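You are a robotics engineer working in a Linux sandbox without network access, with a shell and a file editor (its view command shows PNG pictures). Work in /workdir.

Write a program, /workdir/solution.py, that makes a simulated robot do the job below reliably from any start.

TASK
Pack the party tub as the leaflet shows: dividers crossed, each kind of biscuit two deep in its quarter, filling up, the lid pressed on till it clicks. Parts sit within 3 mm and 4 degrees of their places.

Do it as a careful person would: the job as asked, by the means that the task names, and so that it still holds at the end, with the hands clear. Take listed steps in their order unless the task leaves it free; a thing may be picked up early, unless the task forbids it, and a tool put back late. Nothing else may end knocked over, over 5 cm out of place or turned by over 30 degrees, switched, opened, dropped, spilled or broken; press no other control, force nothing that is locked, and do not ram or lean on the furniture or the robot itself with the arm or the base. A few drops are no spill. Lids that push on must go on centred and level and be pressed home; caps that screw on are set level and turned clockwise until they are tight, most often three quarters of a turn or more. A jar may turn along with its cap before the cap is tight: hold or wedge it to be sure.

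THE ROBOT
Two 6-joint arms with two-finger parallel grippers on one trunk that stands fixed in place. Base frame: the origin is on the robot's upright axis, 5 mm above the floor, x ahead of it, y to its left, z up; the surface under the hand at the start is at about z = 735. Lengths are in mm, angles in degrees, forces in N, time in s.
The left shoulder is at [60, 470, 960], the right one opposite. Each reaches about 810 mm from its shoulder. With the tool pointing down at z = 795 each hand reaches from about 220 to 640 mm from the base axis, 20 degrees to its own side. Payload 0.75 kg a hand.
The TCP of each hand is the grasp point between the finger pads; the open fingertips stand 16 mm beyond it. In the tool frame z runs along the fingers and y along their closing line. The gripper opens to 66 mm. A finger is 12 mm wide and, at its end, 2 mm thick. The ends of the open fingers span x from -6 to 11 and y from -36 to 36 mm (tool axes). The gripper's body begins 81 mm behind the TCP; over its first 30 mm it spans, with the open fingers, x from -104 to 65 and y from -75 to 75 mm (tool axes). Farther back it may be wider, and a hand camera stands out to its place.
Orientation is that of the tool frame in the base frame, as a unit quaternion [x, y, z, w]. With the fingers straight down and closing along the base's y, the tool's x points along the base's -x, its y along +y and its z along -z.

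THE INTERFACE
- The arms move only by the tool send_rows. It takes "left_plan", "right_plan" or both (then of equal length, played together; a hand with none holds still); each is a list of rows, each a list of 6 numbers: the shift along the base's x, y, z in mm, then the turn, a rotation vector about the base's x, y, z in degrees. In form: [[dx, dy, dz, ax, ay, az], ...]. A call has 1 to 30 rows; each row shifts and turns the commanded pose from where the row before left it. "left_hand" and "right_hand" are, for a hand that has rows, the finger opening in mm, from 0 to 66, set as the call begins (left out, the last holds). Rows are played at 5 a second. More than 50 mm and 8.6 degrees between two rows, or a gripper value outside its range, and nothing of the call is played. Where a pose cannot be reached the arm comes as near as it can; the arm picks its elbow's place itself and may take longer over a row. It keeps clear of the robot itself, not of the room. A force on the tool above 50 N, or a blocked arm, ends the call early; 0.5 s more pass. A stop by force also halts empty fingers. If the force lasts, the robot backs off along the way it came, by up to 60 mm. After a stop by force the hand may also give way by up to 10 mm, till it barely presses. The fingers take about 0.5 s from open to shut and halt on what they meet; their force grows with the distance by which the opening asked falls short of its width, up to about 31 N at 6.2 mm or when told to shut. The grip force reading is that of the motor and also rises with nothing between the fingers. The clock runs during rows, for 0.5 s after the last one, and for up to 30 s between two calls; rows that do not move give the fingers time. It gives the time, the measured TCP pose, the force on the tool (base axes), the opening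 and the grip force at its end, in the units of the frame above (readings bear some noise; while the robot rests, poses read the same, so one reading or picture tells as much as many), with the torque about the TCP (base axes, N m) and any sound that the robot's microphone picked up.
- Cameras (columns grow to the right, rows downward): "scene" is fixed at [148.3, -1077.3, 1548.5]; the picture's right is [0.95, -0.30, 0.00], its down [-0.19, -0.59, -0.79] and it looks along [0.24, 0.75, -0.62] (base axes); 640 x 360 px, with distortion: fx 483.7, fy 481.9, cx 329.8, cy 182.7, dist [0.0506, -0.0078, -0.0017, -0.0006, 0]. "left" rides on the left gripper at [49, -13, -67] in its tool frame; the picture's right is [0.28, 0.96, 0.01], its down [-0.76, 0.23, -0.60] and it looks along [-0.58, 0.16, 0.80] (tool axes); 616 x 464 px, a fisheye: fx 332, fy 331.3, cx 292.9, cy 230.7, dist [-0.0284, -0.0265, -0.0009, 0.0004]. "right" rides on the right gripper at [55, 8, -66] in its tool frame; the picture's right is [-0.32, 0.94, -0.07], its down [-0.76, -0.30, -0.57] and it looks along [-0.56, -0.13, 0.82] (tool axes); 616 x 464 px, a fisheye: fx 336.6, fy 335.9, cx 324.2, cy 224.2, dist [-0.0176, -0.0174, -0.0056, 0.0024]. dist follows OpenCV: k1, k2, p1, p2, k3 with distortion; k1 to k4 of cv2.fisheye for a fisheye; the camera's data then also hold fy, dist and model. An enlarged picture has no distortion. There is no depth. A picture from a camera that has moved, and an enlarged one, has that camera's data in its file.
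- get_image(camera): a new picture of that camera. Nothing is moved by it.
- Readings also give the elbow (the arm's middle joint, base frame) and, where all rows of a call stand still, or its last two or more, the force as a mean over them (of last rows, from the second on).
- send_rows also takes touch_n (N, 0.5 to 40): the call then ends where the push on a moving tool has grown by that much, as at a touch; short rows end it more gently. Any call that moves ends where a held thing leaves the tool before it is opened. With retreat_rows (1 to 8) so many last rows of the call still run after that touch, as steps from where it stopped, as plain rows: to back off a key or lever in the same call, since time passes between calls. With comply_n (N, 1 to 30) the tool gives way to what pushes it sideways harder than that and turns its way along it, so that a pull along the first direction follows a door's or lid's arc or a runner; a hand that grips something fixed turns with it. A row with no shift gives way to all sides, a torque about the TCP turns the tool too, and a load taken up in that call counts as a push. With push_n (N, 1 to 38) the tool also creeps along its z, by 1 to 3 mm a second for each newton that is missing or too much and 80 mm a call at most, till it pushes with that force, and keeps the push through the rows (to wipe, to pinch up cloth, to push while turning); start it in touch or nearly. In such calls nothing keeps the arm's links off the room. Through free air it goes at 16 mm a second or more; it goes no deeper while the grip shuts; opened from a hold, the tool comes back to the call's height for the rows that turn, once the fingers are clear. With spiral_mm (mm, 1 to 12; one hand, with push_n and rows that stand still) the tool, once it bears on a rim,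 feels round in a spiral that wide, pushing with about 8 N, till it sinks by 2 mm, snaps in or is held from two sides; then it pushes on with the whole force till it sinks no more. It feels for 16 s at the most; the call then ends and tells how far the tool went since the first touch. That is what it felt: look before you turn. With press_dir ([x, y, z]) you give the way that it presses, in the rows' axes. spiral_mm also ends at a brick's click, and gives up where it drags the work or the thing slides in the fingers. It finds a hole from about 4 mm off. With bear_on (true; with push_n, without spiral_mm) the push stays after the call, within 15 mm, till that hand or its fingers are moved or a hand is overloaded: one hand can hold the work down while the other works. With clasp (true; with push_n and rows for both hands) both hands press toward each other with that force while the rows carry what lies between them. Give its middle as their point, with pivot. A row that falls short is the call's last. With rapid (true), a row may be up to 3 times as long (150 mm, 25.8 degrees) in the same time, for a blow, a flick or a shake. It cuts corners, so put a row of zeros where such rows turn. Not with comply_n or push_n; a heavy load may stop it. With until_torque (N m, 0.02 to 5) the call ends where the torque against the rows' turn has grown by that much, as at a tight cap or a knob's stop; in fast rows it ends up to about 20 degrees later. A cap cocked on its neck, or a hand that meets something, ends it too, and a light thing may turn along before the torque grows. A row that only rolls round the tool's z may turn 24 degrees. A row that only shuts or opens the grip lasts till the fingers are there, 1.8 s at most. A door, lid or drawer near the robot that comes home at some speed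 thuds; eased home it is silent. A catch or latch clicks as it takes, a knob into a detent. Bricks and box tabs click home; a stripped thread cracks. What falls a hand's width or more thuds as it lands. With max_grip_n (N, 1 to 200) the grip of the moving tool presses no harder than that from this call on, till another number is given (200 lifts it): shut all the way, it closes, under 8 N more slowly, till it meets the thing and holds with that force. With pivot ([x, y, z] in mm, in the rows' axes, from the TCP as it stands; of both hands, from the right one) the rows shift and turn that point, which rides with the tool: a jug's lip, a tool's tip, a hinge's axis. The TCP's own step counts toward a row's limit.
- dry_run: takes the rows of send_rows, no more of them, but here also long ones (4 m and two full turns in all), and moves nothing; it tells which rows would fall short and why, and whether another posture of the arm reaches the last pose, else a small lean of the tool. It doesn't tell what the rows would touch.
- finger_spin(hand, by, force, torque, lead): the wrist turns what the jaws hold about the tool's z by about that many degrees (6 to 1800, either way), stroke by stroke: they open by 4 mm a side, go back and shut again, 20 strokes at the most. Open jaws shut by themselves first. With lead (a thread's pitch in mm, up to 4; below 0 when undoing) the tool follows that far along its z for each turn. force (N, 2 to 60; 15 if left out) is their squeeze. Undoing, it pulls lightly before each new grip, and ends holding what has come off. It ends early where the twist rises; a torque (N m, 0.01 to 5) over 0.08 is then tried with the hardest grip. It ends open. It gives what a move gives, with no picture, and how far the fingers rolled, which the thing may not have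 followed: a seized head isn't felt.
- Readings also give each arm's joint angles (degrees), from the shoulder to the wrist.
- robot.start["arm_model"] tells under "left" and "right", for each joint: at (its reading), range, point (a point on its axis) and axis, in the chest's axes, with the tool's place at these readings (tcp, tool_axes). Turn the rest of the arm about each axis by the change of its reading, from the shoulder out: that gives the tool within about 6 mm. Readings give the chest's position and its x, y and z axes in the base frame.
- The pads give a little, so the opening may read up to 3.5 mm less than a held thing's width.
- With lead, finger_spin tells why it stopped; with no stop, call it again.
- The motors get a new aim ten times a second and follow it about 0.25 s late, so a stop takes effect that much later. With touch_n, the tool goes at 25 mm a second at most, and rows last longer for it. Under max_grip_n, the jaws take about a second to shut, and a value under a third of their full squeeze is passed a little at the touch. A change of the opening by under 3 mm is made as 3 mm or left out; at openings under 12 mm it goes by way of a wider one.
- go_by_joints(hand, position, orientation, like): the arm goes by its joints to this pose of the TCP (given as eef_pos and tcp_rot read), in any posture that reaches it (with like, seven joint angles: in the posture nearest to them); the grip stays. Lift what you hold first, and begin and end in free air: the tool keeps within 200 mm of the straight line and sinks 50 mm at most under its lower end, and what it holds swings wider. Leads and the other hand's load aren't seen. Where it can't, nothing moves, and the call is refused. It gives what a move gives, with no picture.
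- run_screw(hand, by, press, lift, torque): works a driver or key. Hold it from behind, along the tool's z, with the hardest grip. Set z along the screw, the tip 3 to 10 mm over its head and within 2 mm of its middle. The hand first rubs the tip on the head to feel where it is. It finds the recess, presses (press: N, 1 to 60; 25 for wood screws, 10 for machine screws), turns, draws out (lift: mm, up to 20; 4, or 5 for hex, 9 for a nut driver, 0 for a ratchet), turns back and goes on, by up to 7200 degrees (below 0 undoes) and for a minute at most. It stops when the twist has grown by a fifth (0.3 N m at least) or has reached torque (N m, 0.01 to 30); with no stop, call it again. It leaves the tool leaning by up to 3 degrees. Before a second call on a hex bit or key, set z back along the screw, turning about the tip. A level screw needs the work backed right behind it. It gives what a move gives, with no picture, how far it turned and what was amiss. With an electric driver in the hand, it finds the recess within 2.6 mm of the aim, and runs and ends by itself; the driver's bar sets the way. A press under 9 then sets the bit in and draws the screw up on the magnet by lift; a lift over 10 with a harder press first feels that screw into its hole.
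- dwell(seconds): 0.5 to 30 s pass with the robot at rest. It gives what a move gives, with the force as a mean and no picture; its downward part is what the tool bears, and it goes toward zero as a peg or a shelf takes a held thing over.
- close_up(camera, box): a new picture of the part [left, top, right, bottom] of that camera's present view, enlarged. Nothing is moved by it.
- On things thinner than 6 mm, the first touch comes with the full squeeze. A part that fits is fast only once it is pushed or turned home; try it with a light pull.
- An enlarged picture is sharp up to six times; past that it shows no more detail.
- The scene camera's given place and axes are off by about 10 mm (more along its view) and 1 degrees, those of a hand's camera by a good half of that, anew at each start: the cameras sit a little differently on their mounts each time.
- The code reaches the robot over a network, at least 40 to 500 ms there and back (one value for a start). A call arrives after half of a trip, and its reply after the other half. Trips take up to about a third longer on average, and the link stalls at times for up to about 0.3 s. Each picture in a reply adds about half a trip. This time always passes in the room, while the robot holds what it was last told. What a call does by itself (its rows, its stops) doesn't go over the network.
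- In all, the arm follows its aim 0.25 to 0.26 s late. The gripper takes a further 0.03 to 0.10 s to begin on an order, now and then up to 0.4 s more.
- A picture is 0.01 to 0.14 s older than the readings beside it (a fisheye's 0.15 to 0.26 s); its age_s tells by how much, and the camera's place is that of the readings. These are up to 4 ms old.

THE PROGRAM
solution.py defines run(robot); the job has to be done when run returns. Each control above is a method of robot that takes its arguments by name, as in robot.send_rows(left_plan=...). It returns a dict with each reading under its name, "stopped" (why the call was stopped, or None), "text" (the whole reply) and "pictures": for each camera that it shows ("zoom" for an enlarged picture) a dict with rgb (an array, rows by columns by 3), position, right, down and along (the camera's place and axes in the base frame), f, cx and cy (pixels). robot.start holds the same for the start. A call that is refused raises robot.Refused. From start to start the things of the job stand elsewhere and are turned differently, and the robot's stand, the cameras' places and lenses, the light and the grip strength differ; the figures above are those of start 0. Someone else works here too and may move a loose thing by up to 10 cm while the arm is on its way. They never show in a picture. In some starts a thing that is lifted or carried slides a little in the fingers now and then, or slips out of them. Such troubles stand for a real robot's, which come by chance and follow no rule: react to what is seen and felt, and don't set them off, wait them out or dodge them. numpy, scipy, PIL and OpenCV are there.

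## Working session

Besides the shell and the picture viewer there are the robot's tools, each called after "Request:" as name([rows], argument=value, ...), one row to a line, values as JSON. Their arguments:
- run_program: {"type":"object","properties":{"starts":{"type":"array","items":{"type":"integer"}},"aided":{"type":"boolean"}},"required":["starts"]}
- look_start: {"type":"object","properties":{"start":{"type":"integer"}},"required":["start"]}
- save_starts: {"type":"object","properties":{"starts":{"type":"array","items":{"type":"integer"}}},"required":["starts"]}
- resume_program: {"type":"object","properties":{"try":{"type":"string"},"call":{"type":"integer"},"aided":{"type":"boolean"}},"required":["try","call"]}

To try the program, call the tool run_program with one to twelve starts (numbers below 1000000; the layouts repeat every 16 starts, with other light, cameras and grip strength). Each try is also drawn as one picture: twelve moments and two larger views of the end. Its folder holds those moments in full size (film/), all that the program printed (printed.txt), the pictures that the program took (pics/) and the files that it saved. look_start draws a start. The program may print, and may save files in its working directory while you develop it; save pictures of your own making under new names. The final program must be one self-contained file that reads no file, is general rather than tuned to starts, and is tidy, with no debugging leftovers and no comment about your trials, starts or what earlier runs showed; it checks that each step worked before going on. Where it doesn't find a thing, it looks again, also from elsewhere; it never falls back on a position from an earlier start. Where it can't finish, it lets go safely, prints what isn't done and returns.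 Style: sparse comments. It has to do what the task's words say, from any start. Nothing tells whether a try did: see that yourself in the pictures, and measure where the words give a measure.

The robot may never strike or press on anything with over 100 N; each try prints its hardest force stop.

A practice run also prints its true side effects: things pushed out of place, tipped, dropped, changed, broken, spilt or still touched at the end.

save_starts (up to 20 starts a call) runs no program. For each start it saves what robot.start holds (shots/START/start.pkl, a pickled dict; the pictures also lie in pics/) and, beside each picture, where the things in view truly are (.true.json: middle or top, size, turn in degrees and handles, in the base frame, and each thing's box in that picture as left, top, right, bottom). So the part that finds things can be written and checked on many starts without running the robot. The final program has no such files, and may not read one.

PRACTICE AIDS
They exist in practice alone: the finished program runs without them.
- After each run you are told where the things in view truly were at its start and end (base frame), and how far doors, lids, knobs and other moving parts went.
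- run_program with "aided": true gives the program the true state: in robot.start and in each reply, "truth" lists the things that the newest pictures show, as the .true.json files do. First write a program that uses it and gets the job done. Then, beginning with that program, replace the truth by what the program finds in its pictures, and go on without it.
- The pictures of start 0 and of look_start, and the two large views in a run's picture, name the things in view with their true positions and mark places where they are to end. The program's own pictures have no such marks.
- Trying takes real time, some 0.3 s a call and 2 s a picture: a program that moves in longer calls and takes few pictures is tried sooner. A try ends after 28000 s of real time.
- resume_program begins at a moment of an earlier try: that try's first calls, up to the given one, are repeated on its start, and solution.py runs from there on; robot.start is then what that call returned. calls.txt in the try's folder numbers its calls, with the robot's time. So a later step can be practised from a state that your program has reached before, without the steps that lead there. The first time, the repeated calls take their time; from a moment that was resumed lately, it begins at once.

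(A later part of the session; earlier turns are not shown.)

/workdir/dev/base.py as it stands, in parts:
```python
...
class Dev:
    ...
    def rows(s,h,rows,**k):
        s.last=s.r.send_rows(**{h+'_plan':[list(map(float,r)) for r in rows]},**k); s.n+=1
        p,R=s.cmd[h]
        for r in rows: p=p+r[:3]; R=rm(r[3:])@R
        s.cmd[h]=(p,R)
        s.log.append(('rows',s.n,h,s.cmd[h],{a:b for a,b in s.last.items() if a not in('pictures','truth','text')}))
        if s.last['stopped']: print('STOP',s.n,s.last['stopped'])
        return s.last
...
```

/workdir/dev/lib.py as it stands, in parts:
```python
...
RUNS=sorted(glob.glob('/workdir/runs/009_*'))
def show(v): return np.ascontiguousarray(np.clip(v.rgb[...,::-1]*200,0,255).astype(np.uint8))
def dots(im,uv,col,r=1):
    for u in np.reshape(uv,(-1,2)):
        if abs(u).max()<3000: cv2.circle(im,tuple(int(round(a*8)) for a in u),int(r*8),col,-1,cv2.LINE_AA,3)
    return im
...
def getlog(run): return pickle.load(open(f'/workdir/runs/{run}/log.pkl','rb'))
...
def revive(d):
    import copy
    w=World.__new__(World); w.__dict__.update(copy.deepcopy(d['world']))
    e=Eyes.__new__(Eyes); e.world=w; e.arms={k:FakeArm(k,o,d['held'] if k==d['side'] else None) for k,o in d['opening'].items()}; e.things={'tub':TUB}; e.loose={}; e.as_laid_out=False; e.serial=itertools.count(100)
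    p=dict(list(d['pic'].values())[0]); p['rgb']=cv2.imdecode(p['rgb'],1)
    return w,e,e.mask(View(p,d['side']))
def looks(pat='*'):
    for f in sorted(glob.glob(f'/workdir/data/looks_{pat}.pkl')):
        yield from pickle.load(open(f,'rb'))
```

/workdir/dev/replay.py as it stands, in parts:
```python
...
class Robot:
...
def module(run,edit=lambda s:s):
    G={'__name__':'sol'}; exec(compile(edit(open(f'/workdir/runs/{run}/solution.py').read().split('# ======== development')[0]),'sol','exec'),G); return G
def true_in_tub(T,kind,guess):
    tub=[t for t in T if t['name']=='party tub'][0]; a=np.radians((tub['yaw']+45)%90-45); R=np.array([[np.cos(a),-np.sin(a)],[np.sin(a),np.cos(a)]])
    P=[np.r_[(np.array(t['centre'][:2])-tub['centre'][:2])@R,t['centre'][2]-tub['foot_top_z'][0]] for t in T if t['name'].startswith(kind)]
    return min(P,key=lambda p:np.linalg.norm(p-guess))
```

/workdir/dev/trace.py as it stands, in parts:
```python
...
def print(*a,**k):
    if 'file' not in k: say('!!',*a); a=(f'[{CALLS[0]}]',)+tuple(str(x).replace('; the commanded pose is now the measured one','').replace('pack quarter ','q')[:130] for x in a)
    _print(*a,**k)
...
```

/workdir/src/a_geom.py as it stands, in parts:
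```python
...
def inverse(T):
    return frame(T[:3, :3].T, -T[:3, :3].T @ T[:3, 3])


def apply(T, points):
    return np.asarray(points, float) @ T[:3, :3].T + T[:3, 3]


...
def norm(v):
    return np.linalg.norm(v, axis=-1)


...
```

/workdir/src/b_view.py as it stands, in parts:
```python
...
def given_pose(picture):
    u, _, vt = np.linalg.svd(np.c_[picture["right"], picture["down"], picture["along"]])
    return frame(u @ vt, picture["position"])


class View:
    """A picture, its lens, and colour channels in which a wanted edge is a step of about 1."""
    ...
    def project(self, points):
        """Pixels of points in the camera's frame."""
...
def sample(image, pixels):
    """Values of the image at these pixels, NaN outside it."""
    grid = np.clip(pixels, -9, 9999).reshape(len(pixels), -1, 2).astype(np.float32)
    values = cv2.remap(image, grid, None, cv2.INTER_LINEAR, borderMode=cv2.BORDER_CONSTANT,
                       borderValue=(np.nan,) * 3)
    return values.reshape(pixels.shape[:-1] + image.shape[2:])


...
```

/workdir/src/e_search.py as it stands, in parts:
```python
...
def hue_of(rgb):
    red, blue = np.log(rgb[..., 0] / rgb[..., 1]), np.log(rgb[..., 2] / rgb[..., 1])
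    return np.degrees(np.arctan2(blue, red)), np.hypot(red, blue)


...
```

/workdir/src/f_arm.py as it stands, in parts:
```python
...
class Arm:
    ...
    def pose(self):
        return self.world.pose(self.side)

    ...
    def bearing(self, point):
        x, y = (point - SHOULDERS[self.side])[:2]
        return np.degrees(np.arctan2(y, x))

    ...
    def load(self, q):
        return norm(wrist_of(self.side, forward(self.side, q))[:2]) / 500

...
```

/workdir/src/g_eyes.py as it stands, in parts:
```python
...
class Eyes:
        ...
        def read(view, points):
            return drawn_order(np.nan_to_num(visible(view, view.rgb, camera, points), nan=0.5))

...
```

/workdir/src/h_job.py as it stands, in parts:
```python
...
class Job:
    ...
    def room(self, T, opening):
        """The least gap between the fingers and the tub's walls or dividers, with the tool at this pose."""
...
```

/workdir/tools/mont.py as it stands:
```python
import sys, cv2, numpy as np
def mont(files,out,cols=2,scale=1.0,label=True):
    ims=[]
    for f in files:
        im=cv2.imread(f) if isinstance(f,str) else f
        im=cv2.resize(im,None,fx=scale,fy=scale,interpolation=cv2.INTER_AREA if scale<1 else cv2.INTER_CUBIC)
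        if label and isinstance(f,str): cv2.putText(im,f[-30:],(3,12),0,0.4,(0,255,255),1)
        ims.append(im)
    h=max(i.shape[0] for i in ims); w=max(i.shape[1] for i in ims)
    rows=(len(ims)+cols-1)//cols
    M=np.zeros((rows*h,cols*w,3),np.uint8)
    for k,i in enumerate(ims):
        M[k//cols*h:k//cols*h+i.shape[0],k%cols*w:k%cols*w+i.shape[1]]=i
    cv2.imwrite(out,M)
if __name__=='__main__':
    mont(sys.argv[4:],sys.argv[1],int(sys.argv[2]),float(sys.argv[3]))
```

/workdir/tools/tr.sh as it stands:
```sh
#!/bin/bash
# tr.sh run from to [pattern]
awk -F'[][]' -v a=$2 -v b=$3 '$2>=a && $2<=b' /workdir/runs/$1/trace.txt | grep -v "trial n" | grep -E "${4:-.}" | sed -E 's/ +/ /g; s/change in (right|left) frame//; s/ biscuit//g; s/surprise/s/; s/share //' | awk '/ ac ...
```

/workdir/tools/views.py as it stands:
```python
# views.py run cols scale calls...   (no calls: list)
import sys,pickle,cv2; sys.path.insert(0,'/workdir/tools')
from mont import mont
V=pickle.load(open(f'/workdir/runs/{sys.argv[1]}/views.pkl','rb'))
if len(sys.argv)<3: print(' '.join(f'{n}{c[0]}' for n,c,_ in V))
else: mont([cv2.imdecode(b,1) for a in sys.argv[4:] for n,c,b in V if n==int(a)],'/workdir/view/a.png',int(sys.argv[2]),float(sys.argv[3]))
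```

```bash
cd /workdir && tools/tr.sh 021_start33 86 121 | grep -v "notice\|== " | cut -c1-150; cat dev/r1.py
```

```text
[86] fit right butter 1 n42/42 1.00 s 1.6 =>  [ 2.3 1.6 0.0 -0.1 0.2 0.0] k 1.040
[86] fit right butter 2 n33/33 1.00 s 1.3 =>  [ 0.5 0.1 -1.4 -0.2 0.0 0.6] k 1.040
[86] fit right chocolate 7 n26/35 0.74 s 0.4 =>  [-0.0 0.0 -0.2 0.0 -0.1 2.0] k 1.039
[86] fit right strawberry 6 n34/34 1.00 s 0.7 =>  [ 0.1 0.0 -0.3 0.1 0.1 -0.2] k 1.039
[87] go right calls 1 err [-0.2 0.8 -0.1 0.3 0.0 -0.1] F [2.15, 1.68, 4.48]
[88] fit right butter 1 n42/42 1.00 s 1.6 =>  [ 1.5 0.1 -0.3 0.0 -0.0 1.1] k 1.039
[89] go right calls 1 err [-0.1 0.4 -0.4 0.3 0.0 -0.2] F [2.46, 1.25, 4.82]
[90] go right calls 1 err [ 0.8 0.3 0.3 0.3 -0.2 -0.0] F [-0.47, -0.77, 4.63]
[90] close_on butter 1 tips in thing [0.9 0.3 6.6] pitch 0
[91] grip (0, 5) {} -> 41.8 6.8
[94] go right calls 2 err [ 1.0 -0.3 0.7 -0.0 0.3 -0.1] F [-8.92, -6.29, 2.55]
[95] fit right butter 1 n35/35 1.00 s 0.7 =>  [ 0.2 -0.1 -0.6 0.1 -0.5 0.0] k 1.040
[95] held butter 1 True slide [ 0.0 -0.0 -0.0 0.0 -0.0 0.0]
[95] fit right tub n48/60 0.80 s 1.4 =>  [ 0.5 -1.6 0.2 -0.2 0.2 0.1] k 1.040
[96] go right calls 1 err [-1.0 -0.1 -0.9 -0.3 0.2 -0.1] F [2.48, 1.06, 5.57]
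[97] fit right butter 1 n35/35 1.00 s 0.2 =>  [ 0.1 0.0 -0.1 -0.0 0.0 0.0] k 1.040
[97] held butter 1 True slide [ 0.0 0.0 -0.0 0.0 -0.0 0.0]
[97] fit right tub n78/106 0.74 s 2.0 =>  [ 0.6 -0.3 -1.2 -0.1 -0.0 0.1] k 1.040
[99] go right calls 2 err [-0.3 0.5 -0.2 0.1 0.2 0.1] F [-5.22, -2.62, -2.03]
[100] grip (46.3,) {} -> 46.9 0.1
[103] fit right tub n44/45 0.98 s 1.2 =>  [-1.1 0.9 0.8 -0.1 -0.2 -0.2] k 1.040
[103] fit right lower divider n46/60 0.77 s 2.3 =>  [-0.3 0.2 0.1 0.3 0.3 0.2] k 1.040
[103] fit right upper divider n30/34 0.88 s 3.3 =>  [ 0.6 -0.3 -0.4 -0.4 -0.1 -0.0] k 1.040
[103] fit right butter 1 n40/40 1.00 s 0.9 =>  [-0.4 -2.6 -0.1 -0.1 0.0 -0.0] k 1.040
[103] TUB est bu [ 1.6 -2.0] | true bu z4 [ 1.6 -2.4] t0
[103] !! pack quarter 1, layer 1: the butter 1 lies 2.6 mm from its place
[104] go right calls 1 err [-0.0 -1.2 -0.3 -0.1 -0.1 0.0] F [2.23, 0.32, 5.41]
[105] fit right butter 1 n42/42 1.00 s 1.6 =>  [ 0.3 -1.3 -1.5 0.0 0.1 -0.0] k 1.040
[107] go right calls 2 err [ 0.3 -1.0 -0.1 0.2 0.1 -0.2] F [-1.02, 0.58, -5.3]
[108] go right calls 1 err [ 0.2 0.2 0.0 -0.2 -0.2 0.0] F [-2.67, -1.61, 5.85]
[108] close_on butter 1 tips in thing [0.2 0.1 7.7] pitch 0
[109] grip (0, 5) {} -> 42.0 5.5
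[112] go right calls 1 err [-0.5 0.7 0.7 0.2 0.1 -0.2] F [1.77, 0.12, 5.35]
[113] fit right butter 1 n34/34 1.00 s 1.1 =>  [-0.0 -0.3 -1.0 0.1 -0.4 -0.0] k 1.041
[113] held butter 1 True slide [-0.0 -0.0 -0.0 0.0 -0.0 -0.0]
[113] fit right tub n43/54 0.80 s 1.0 =>  [ 0.4 -0.1 0.3 -0.2 0.2 0.2] k 1.041
[114] go right calls 1 err [-0.5 -0.5 -0.3 -0.1 -0.1 0.2] F [1.91, 1.77, 5.37]
[115] fit right butter 1 n34/34 1.00 s 0.4 =>  [ 0.1 -0.0 -0.2 0.1 0.1 -0.0] k 1.041
[115] held butter 1 True slide [ 0.0 -0.0 -0.0 0.0 -0.0 -0.0]
[115] fit right tub n77/103 0.75 s 1.0 =>  [-0.7 -0.0 -0.4 -0.0 0.1 0.1] k 1.041
[116] go right calls 1 err [ 0.3 -0.3 0.2 0.2 0.0 0.1] F [-6.44, -2.65, 5.21]
[117] grip (46.5,) {} -> 47.1 0.1
[120] fit right tub n43/44 0.98 s 1.0 =>  [-0.4 0.6 0.6 -0.0 -0.2 -0.2] k 1.041
[120] fit right lower divider n50/60 0.83 s 1.1 =>  [-0.1 0.2 -0.1 0.1 0.0 0.0] k 1.041
[120] fit right upper divider n29/33 0.88 s 1.8 =>  [ 0.2 -0.1 -0.1 -0.2 0.0 0.0] k 1.041
[120] fit right butter 1 n40/40 1.00 s 0.8 =>  [-1.1 -2.2 -0.3 -0.1 0.0 -0.0] k 1.041
[120] TUB est bu [ 2.0 -1.3] | true bu z4 [ 2.5 -1.3] t0
[120] !! pack quarter 1, layer 1: the butter 1 lies 2.4 mm from its place
[121] go right calls 1 err [ 0.3 0.6 -0.4 -0.2 -0.0 0.1] F [2.23, 0.24, 5.37]
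import sys; sys.path.insert(0,'/workdir/dev')
from replay import *
data=[]
for run in sys.argv[1:]:
    G=module(run); R=Robot(run); Job=G['Job']; ap=G['apply']; G['print']=lambda *a:None
    def est(s,n): return ap(s.world.pose(n,'tub'),[0,0,6*s.world.scale])
    h0,l0,p0,a0=Job.hover,Job.let_go,Job.pack_biscuit,G['World'].accept; S={}
    def hover(s,arm,*a,**k):
        h0(s,arm,*a,**k)
        if 'bisc' in arm.held: e=est(s,arm.held); S['h']=e-true_in_tub(R.truth,arm.held[:4],e); S['n']=arm.held
    def let(s,arm,*a):
        if 'bisc' in arm.held: S['r']=est(s,arm.held); S['p']=180-G['tilt_of'](arm.pose); S['t']=G['tilt_of'](s.world.pose(arm.held)); S['hd']=G['yaw_of'](s.world.pose(arm.side,'tub'))%360-180; S['s']=arm.side[0]
        l0(s,arm,*a)
    def pack(s,*a):
        p0(s,*a); e=est(s,S['n']); t=true_in_tub(R.truth,S['n'][:4],e)
        print(run[-2:],S['n'][:4],a,S['s'],f"hd{S['hd']:4.0f} p{S['p']:3.0f} t{S['t']:3.0f}",'hover est-true',S['h'],'final-release',t-S['r'],'post est-true',e-t)
    def acc(s,view,name,f):
        a0(s,view,name,f); data.append((run,R.n,view.camera.split()[0],name,s.expect(name,view.camera)[0],s.scale))
    Job.hover,Job.let_go,Job.pack_biscuit,G['World'].accept=hover,let,pack,acc
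    try: G['run'](R)
    except Out as e: print(e)
pickle.dump(data,open(f'/tmp/acc_{sys.argv[1]}.pkl','wb'))
```

```bash
cd /workdir && cat > dev/r1.py <<'P'
import sys; sys.path.insert(0,'/workdir/dev')
from replay import *
for run in sys.argv[1:]:
    G=module(run); R=Robot(run); Job=G['Job']; ap=G['apply']; G['print']=lambda *a:None; rows=[]
    def est(s,n): return ap(s.world.pose(n,'tub'),[0,0,6*s.world.scale])
    def tubxy(): t=[t for t in R.truth if t['name']=='party tub'][0]; return np.r_[t['centre'][:2],t['yaw']]
    w0,l0,p0=Job.watch,Job.let_go,Job.look_into_tub; S={}
    def watch(s,arm):
        r=w0(s,arm)
        if 'bisc' in arm.held: e=est(s,arm.held); S['h']=e-true_in_tub(R.truth,arm.held[:4],e); S['n']=arm.held; S['tub']=tubxy()
        return r
    def let(s,arm,wider):
        if arm.held!=S.get('n'): return l0(s,arm,wider)
        S.update(call=R.n,r=est(s,arm.held),p=180-G['tilt_of'](arm.pose),t=G['tilt_of'](s.world.pose(arm.held)),T=s.world.pose(arm.side,'tub'),s=arm.side[0],room=s.room(arm.pose,arm.opening+wider),k=s.world.scale,rad=G['norm']((arm.pose[:3,3]-G['SHOULDERS'][arm.side])[:2]),bear=arm.bearing(arm.pose[:3,3])-G['yaw_of'](s.world.pose('tub')))
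        l0(s,arm,wider)
    def look(s,*a):
        r=p0(s,*a)
        if 'r' in S:
            e=est(s,S['n']); t=true_in_tub(R.truth,S['n'][:4],e); rows.append(dict(S,run=run,e=e,true=t,dtub=tubxy()-S['tub'])); S.clear()
        return r
    Job.watch,Job.let_go,Job.look_into_tub=watch,let,look
    try: G['run'](R)
    except Out as e: print(run,e)
    pickle.dump(rows,open(f'/workdir/data/place_{run}.pkl','wb'))
P
cat > dev/r2.py <<'P'
import sys,glob,pickle,numpy as np
np.set_printoptions(precision=1,suppress=True,linewidth=200,floatmode='fixed',sign=' ')
D=[d for f in sorted(glob.glob(f'/workdir/data/place_{sys.argv[1]}*.pkl')) for d in pickle.load(open(f,'rb'))]
for d in D:
    d['layer']=int(d['true'][2]>15); d['m']=(d['e']-d['r'])[:2]; d['err']=d['true'][:2]-np.sign(d['true'][:2])*39.4*d['k']; d['tool']=d['m']@d['T'][:2,:2]
    b=np.radians(d['bear']); d['radial']=d['m']@[[np.cos(b),-np.sin(b)],[np.sin(b),np.cos(b)]]
    if np.linalg.norm(d['m'])>float(sys.argv[2]): print(d['run'][9:],d['call'],d['n'][:2],'L',d['layer'],d['s'],np.sign(d['true'][:2]),f"r{d['rad']:.0f} p{d['p']:.0f} t{d['t']:.0f} drop{d['r'][2]-d['e'][2]:.1f} room{d['room']:.1f}",'pre',d['h'][:2],'moved',d['m'],'tool',d['tool'],'rad',d['radial'],'dtub',d['dtub'])
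for l in(0,1):
    S=[d for d in D if d['layer']==l]; print('layer',l,len(S),*[f"{k} {np.mean([d[k] for d in S],0)}±{np.std([d[k] for d in S],0)}" for k in('h','m','tool','radial','err')],'post',np.std([d['e']-d['true'] for d in S],0))
P
export OMP_NUM_THREADS=1 OPENBLAS_NUM_THREADS=1
python3 dev/r1.py 021_start{32,34,36,38,44,47} & python3 dev/r1.py 021_start{33,35,37,39,45,42}; wait; python3 dev/r2.py 021 2.0
```

```text
32 141 st L 0 r [-1.0 -1.0] r468 p0 t0 drop9.7 room1.4 pre [-0.0 -0.1] moved [ 3.5 -1.4] tool [ 1.4 -3.5] rad [ 0.4 -3.7] dtub [ 0.0  0.0  0.0]
32 162 st L 0 r [-1.0 -1.0] r468 p0 t0 drop8.6 room1.8 pre [-0.1  0.4] moved [ 0.6 -2.0] tool [ 2.0 -0.6] rad [-1.5 -1.5] dtub [ 0.0  0.0  0.0]
33 99 bu L 0 r [-1.0  1.0] r344 p0 t0 drop7.7 room0.4 pre [ 0.1  0.5] moved [ 2.0 -2.5] tool [-2.0 -2.5] rad [ 0.2 -3.2] dtub [ 0.0  0.0  0.0]
33 116 bu L 0 r [-1.0  1.0] r344 p0 t0 drop8.2 room1.3 pre [-1.7 -0.2] moved [ 1.8 -1.1] tool [-1.8 -1.1] rad [ 0.8 -1.9] dtub [ 0.0  0.0  0.0]
33 150 bu L 0 r [-1.0  1.0] r345 p0 t6 drop9.3 room0.5 pre [-1.3 -0.4] moved [ 3.3  2.4] tool [-3.3  2.5] rad [ 4.1  0.1] dtub [ 0.0  3.0 -1.0]
34 171 ch L 0 r [ 1.0 -1.0] r325 p0 t0 drop8.2 room1.5 pre [ 0.6 -0.2] moved [-0.6  2.7] tool [ 0.6  2.7] rad [ 0.9  2.6] dtub [ 0.0  0.0  0.0]
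35 189 pa L 1 r [-1.0  1.0] r573 p3 t3 drop10.2 room1.0 pre [ 282.2 -104.1] moved [ 2.7  0.8] tool [-2.7  0.8] rad [ 2.8 -0.6] dtub [ 0.0  0.0  0.0]
36 291 st L 1 r [-1.0 -1.0] r507 p0 t2 drop3.9 room4.0 pre [-0.0  2.0] moved [-1.8 -1.7] tool [ 1.7  1.8] rad [-2.4  0.8] dtub [ 0.0  0.0  0.0]
37 97 bu L 0 l [-1.0  1.0] r576 p0 t1 drop8.9 room1.1 pre [-0.6  0.4] moved [ 2.9  4.2] tool [-2.9  4.2] rad [-3.6  3.6] dtub [ 0.0  0.0  0.0]
37 302 st L 1 r [-1.0 -1.0] r519 p0 t3 drop2.2 room4.5 pre [ 2.2 -0.9] moved [-2.4  0.4] tool [ 2.4  0.4] rad [-2.0  1.4] dtub [ 0.0  0.0  0.0]
38 111 bu L 0 r [-1.0  1.0] r370 p0 t0 drop9.1 room0.7 pre [-0.4 -0.4] moved [-3.4  0.3] tool [-0.3  3.4] rad [-1.3  3.1] dtub [-2.0  1.0  0.0]
44 165 pa L 0 r [ 1.0 -1.0] r440 p0 t0 drop7.1 room0.7 pre [-2.3 -0.7] moved [ 2.2  0.9] tool [-2.2  0.9] rad [ 2.3 -0.7] dtub [ 0.0  0.0  0.0]
47 186 ch L 0 r [ 1.0  1.0] r513 p0 t0 drop8.6 room1.0 pre [ 0.6 -0.5] moved [-0.7  4.5] tool [ 0.7  4.5] rad [ 2.5  3.8] dtub [ 1.0  3.0  0.0]
layer 0 49 h [ 1.5 -8.7  1.4]±[ 10.6  45.1   3.0] m [ 0.4  0.2]±[ 1.3  1.3] tool [-0.3  0.1]±[ 1.1  1.4] radial [ 0.3  0.0]±[ 1.2  1.4] err [-0.1  2.8]±[  1.6  16.3] post [ 10.9  16.2   0.5]
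layer 1 42 h [13.7 -5.0  1.2]±[ 60.2  22.1   5.6] m [-0.1 -0.0]±[ 0.7  0.6] tool [-0.1  0.1]±[ 0.8  0.6] radial [ 0.0  0.1]±[ 0.8  0.5] err [-10.3   1.6]±[ 44.8   6.6] post [ 60.7  21.8   6.2]
```

```bash
cd /workdir && tools/tr.sh 021_start34 384 396 | cut -c1-150; grep -h "LID" runs/021_start*/trace.txt | sed -E 's/ +/ /g'; python3 - <<'P'
import pickle
for run,c,kind in (('34',306,'choc'),('36',373,'choc'),('47',318,'pandan'),('34',390,'tub lid')):
    L=pickle.load(open(f'/workdir/runs/021_start{run}/log.pkl','rb')); side='left' if run=='36' else 'right'
    print(run,[ (n,L[n][2][side+'_eef_pos'],L[n][2]['time_s'],L[n][2][side+'_opening']) for n in range(c-2,c+1) if side+'_eef_pos' in L[n][2]])
    for n in range(c,c+30):
        T=[(t['centre'],t['tilt'],t['yaw']) for t in L[n][2].get('truth') or [] if t['name'].startswith(kind)]
        if T and L[n][2].get('pictures'): print('  ',n,T); break
P
python3 tools/views.py 021_start34 2 0.8 385 392
```

```text
[384] go right calls 2 err [-1.4 0.3 -1.5 0.0 0.2 0.1] F [-9.51, -0.85, 4.86]
[385] fit right lid n56/63 0.89 s 0.3 =>  [ 0.2 -0.1 -0.2 -0.1 0.0 -0.0] k 0.998
[386] go right calls 1 err [-0.6 0.0 -0.0 0.2 -0.0 0.3] F [3.48, 0.88, 7.94]
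[387] go right calls 1 err [-0.6 0.3 -0.6 0.1 0.1 0.4] F [4.66, 0.39, 7.92]
[387] close_on lid tips in thing [ 0.1 0.7 15.4] pitch 0
[388] grip (0, 200) {} -> 24.4 30.8
[389] == hover right
[391] go right calls 2 err [ 0.6 0.5 -0.7 0.1 -0.0 -0.2] F [10.14, 6.38, -3.17]
[392] fit right lid n6/43 0.14 s 2.4
[392] held lid False slide [0.0 0.0 0.0 0.0 0.0 0.0]
[392] !! press the lid on: the lid has shifted in the fingers
[392] == recover
[393] grip (0,) {} -> 24.7 31.2
[393] == set_lid
[393] == hover right
[394] go right calls 1 err [ 0.7 0.4 -0.4 0.1 -0.1 -0.2] F [6.04, 4.98, -7.96]
[395] fit right lid n6/43 0.14 s 2.3
[395] held lid False slide [0.0 0.0 0.0 0.0 0.0 0.0]
[395] !! press the lid on: the lid has shifted in the fingers
[395] == recover
[396] grip (0,) {} -> 24.7 30.9
[396] == set_lid
[396] == hover right
[451] LID est [ 0.4 1.3 4.8 2.6 0.1 -0.3] | true [1.0 1.0 5.0] 0.0 2
[471] LID est [ 0.2 -0.5 2.3 0.4 -0.0 0.1] | true [0.0 0.0 2.0] 0.0 0
[394] LID est [ 0.3 0.1 2.1 0.3 -0.4 0.1] | true [0.0 1.0 2.0] 0.0 0
[367] LID est [ 0.5 -0.1 1.6 0.1 0.2 0.0] | true [0.0 0.0 1.1] 0.0 0
[343] LID est [ 0.4 -0.5 1.6 -0.0 -0.2 -0.1] | true [ 0.0 -1.0 2.0] 0.0 0
[328] LID est [ 0.7 -0.1 1.4 -0.2 0.4 -0.5] | true [0.0 0.0 1.8] 0.0 0
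[377] LID est [ 2.3 -0.3 3.8 0.4 -2.9 -0.2] | true [1.0 0.0 5.3] -1.0 2
[396] LID est [ 0.4 -0.3 2.0 0.0 0.4 -0.3] | true [ 0.0 -1.0 2.3] 0.0 0
[445] LID est [ 0.2 -0.3 1.6 0.2 0.3 -0.1] | true [0.0 0.0 1.4] 0.0 0
[404] LID est [-0.1 -0.0 1.8 0.1 0.1 -0.4] | true [-1.0 0.0 1.4] 0.0 0
34 [(304, [302.3, 4.6, 761.5], 570.6, 39.8), (305, [301.3, 3.5, 843.2], 573.5, 39.8), (306, [326.7, -163.0, 842.4], 576.2, 19.8)]
   309 [([318.0, -106.0, 739.0], 0, -124.0), ([349.0, -326.0, 743.0], 0, 112.0)]
36 [(371, [337.3, 35.2, 996.3], 691.0, 36.2), (373, [278.2, -61.0, 782.0], 696.1, 16.8)]
   378 [([289.0, -52.0, 744.0], 0, -57.0), ([464.0, -11.0, 748.0], 0, -43.0)]
47 [(316, [242.4, -77.1, 761.5], 580.5, 42.1), (317, [242.2, -77.4, 845.7], 583.3, 42.1), (318, [326.2, -141.5, 847.0], 585.7, 17.3)]
   321 [([474.0, -264.0, 745.0], 0, 155.0), ([285.0, -112.0, 741.0], 0, 85.0)]
34 [(388, [254.3, -477.8, 772.0], 724.7, 24.4), (389, [254.8, -474.7, 852.0], 727.4, 24.7), (390, [313.2, -281.5, 863.1], 731.9, 24.7)]
   392 [([314.0, -282.0, 847.0], 33, -1.0)]
```

View /workdir/view/a.png

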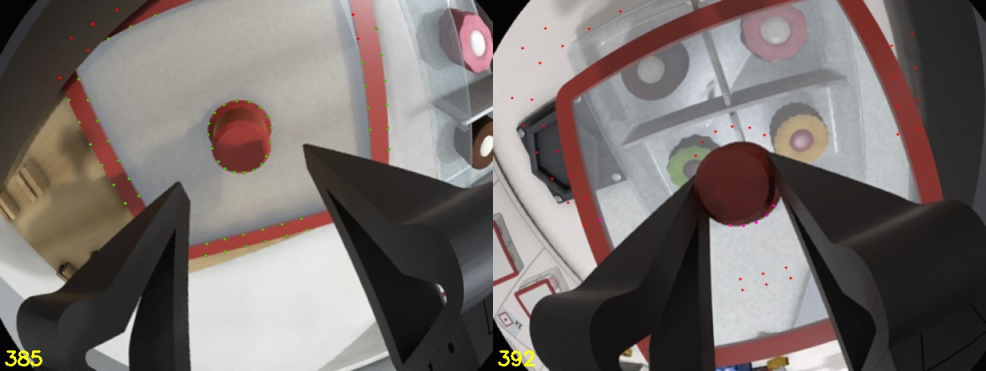

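```bash
cd /workdir && python3 tools/views.py 021_start34 4 0.5 $(grep -E "fit right lid|identify_divider" runs/021_start34/trace.txt | awk -F'[][]' '{print $2}' | uniq | head -8 | tr '\n' ' ') && python3 - <<'P'
exec(open('/workdir/dev/lib.py').read())
L=getlog('021_start34'); p=L[0][2]['pictures']['scene']; v=View(p,'scene'); im=cv2.resize(show(v),None,fx=1.925,fy=1.925); C=inverse(given_pose(p))
for (x,y,z),col in (((160,570,833),(0,255,0)),((160,570,803),(0,0,255))):
    P=np.r_[np.linspace([x,-y,z],[x,y,z],40),np.linspace([x,-y,z],[-x,-y,z],12),np.linspace([x,y,z],[-x,y,z],12)]; dots(im,v.project(apply(C,P))*1.925,col,1.5)
a=cv2.imread('view/a.png'); cv2.imwrite('view/a.png',np.vstack([a[:,:1232],im[:,:1232]]))
P
```

```text
(no output)
```

View /workdir/view/a.png

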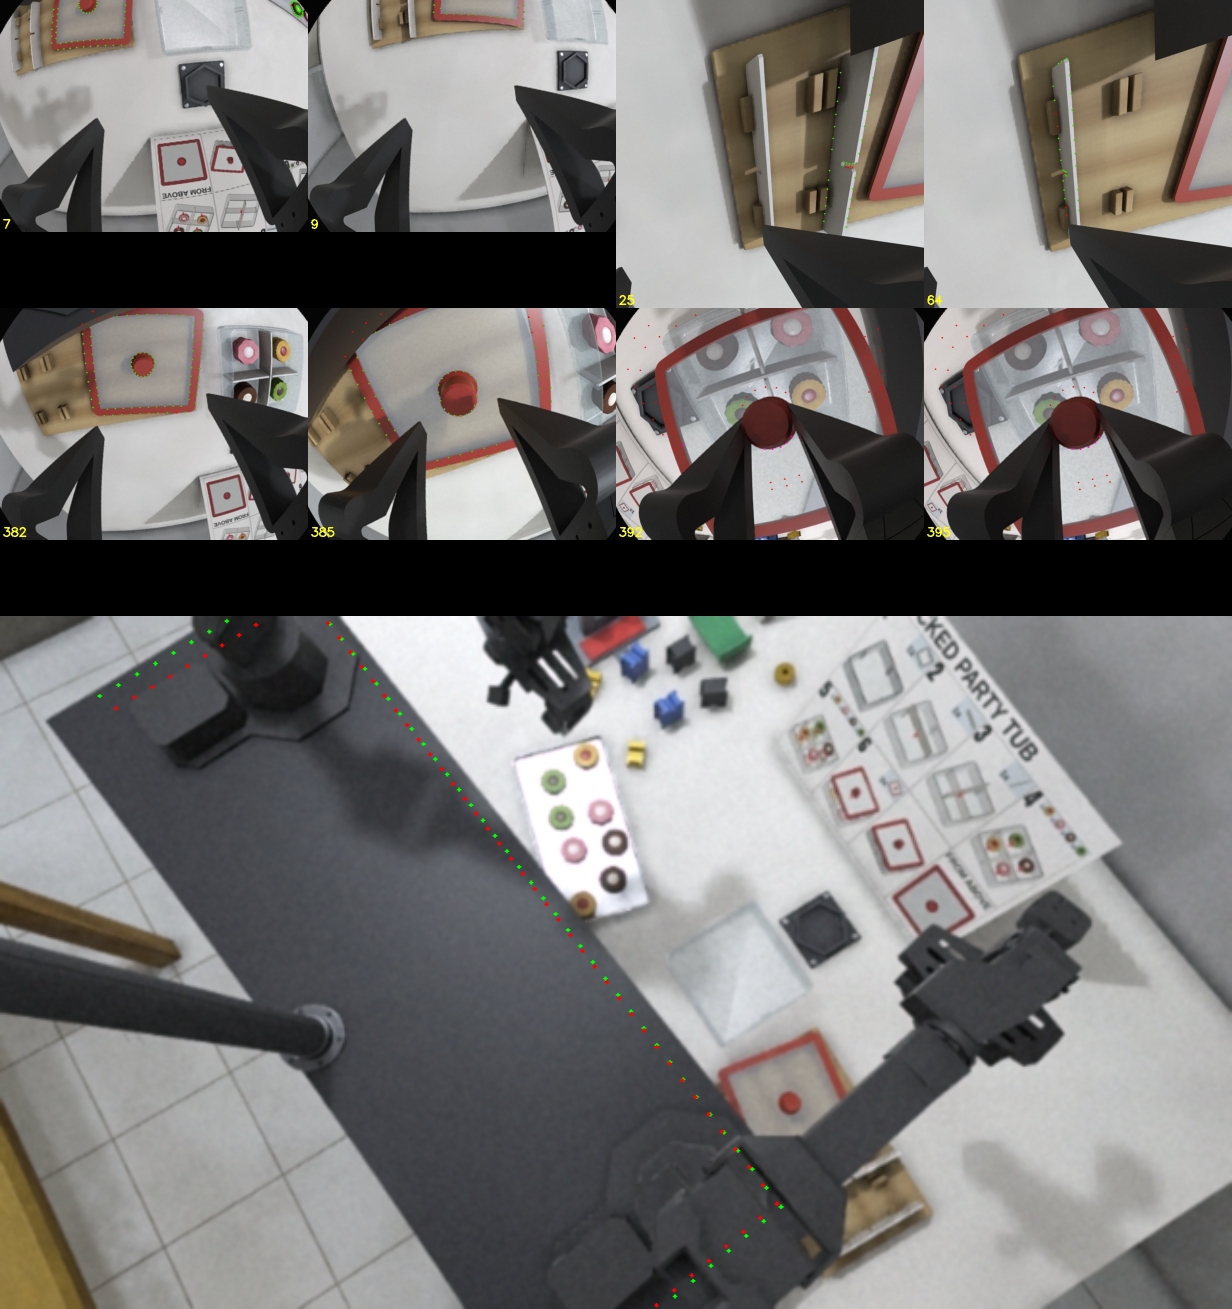

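```bash
cd /workdir && cat dev/dump_held.py && export OMP_NUM_THREADS=1 OPENBLAS_NUM_THREADS=1 && (python3 dev/dump_held.py 021_start34 & python3 dev/dump_held.py 021_start47; wait) && cat > dev/s1.py <<'P'
exec(open('/workdir/dev/lib.py').read())
for d in looks('021_start34'):
    w,e,v=revive(d); C=w.pose(v.camera)
    if C[0,3]>260: continue
    dark=v.channels['light']
    out=[]
    for z in (810,833):
        xs=np.arange(100,240,1.); y=np.clip(C[1,3],-570,570); val=sample(dark,v.project(apply(inverse(C),np.c_[xs,np.full(len(xs),y),np.full(len(xs),z)])))
        g=np.nan_to_num(np.diff(val)); out.append(xs[g.argmax()] if g.max()>.2 else 0)
        if C[1,3]<-520:
            ys=np.arange(-540,-680,-1.); val=sample(dark,v.project(apply(inverse(C),np.c_[np.full(len(ys),160),ys,np.full(len(ys),z)]))); g=np.nan_to_num(np.diff(val)); out.append(ys[g.argmax()])
    if out[0]: print(d['n'],C[:3,3].round(),np.array(out))
P
python3 dev/s1.py
```

```text
# dump_held.py RUN : world state + picture at every look with a thing in hand, or into the tub
import sys,copy; sys.path.insert(0,'/workdir/dev')
from replay import *
run=sys.argv[1]; G=module(run); R=Robot(run); out=[]
l0=G['Eyes'].look
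def look(s,cam,*a):
    v=l0(s,cam,*a); arm=s.arms[cam]; w=s.world
    if 'tub' in s.things:
        out.append(dict(run=run,n=R.n,side=cam,held=arm.held,opening={k:a.opening for k,a in s.arms.items()},world=copy.deepcopy(w.__dict__),pic=R.L[R.n][2]['pictures'],truth=R.L[R.n][2].get('truth'),caller=sys._getframe(1).f_code.co_name,contents=J[0].contents() if hasattr(J[0],'contents') else []))
    return v
G['Eyes'].look=look
J=[]; i0=G['Job'].__init__
def init(s,r): J.append(s); i0(s,r)
G['Job'].__init__=init; G['print']=lambda *a:None
try: G['run'](R)
except Out as e: print(run,e)
pickle.dump(out,open(f'/workdir/data/looks_{run}.pkl','wb')); print(run,len(out))
021_start47 89
021_start34 87
23 [ 159.00 -602.00 1014.00] [ 172.00 -647.00  170.00 -642.00]
62 [ 155.00 -603.00 1011.00] [ 173.00 -654.00  171.00 -648.00]
66 [ 195.00 -659.00  874.00] [ 214.00 -540.00    0.00 -540.00]
147 [ 221.00 -305.00  880.00] [ 230.00  227.00]
157 [236.00 -83.00 917.00] [ 224.00  226.00]
159 [237.00 -89.00 852.00] [ 234.00  235.00]
215 [238.00 -84.00 914.00] [ 235.00  229.00]
235 [244.00 -24.00 915.00] [ 206.00  210.00]
255 [238.00 -87.00 915.00] [ 231.00  238.00]
382 [ 193.00 -457.00  985.00] [ 186.00  187.00]
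```

```bash
cd /workdir && cat > dev/s1.py <<'P'
exec(open('/workdir/dev/lib.py').read())
ims=[]
for d in looks('021_start34'):
    if d['n'] not in(62,382,385): continue
    w,e,v=revive(d); C=w.pose(v.camera); print(d['n'],C[:3,3])
    X,Y=np.mgrid[260:100:-1,-340:-700:-1]; im=np.nan_to_num(sample(show(v).astype(np.float32),v.project(apply(inverse(C),np.dstack([X,Y,X*0+833]))))); im=np.ascontiguousarray((255*(im/255)**.6).astype(np.uint8))
    for x in(150,175,200): im[260-x,::6]=(0,255,0); cv2.putText(im,str(x),(0,258-x),0,.35,(0,255,0))
    for y in(-470,-600): im[::6,-340-y]=(0,255,0)
    ims.append(im)
cv2.imwrite('view/a.png',np.hstack(ims))
P
python3 dev/s1.py
```

```text
62 [ 155.42 -602.81 1010.63]
382 [ 193.43 -457.22  984.59]
385 [ 203.72 -449.72  879.67]
```

View /workdir/view/a.png

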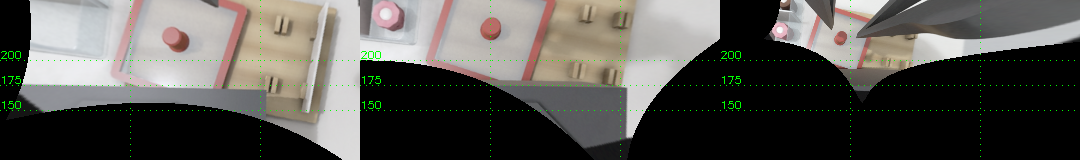

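```bash
cd /workdir
cat > dev/s2.py <<'P'
exec(open('/workdir/dev/lib.py').read())
def ramp(x,a,b): return np.clip((x-a)/(b-a),0,1)
def masks(v):
    hue,st=hue_of(v.rgb); m=v.rgb.max(2)
    dark=ramp(m+0.25*np.maximum(st-0.6,0),0.56,0.44)
    return [ramp(st,.1,.3)*ramp(hue,-150,-135)*ramp(hue,-86,-96), ramp(st,.15,.4)*ramp(hue,-96,-86)*ramp(hue,-35,-50)*(1-dark*ramp(hue,-66,-56)),
            ramp(st,.06,.18)*ramp(hue,-75,-60)*ramp(hue,5,-10)*dark, ramp(st,.1,.25)*ramp(hue,-30,-12)*ramp(hue,60,45)*(1-dark*ramp(hue,0,-10))]
ims=[]
for pat,lo in (('018_start10',268),('021_start34',300),('021_start47',330),('017_start5',300),('018_start14',300),('017_start3',250)):
    for d in looks(pat):
        if d['caller']=='look_into_tub' and d['n']>lo:
            w,e,v=revive(d); M=masks(v); c=v.project(w.pose('tub',v.camera)[:3,3]).astype(int); x=np.clip(c[0]-150,0,316); y=np.clip(c[1]-130,0,200)
            im=sum(m[...,None]*col for m,col in zip(M,([0,255,0],[0,220,255],[255,80,0],[200,0,255])))
            ims.append(np.hstack([a[y:y+260,x:x+300] for a in(show(v),np.clip(im,0,255).astype(np.uint8))])); break
cv2.imwrite('view/a.png',np.vstack([np.hstack(ims[i:i+2]) for i in range(0,len(ims)-1,2)]))
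P
python3 dev/s2.py
```

```text
(no output)
```

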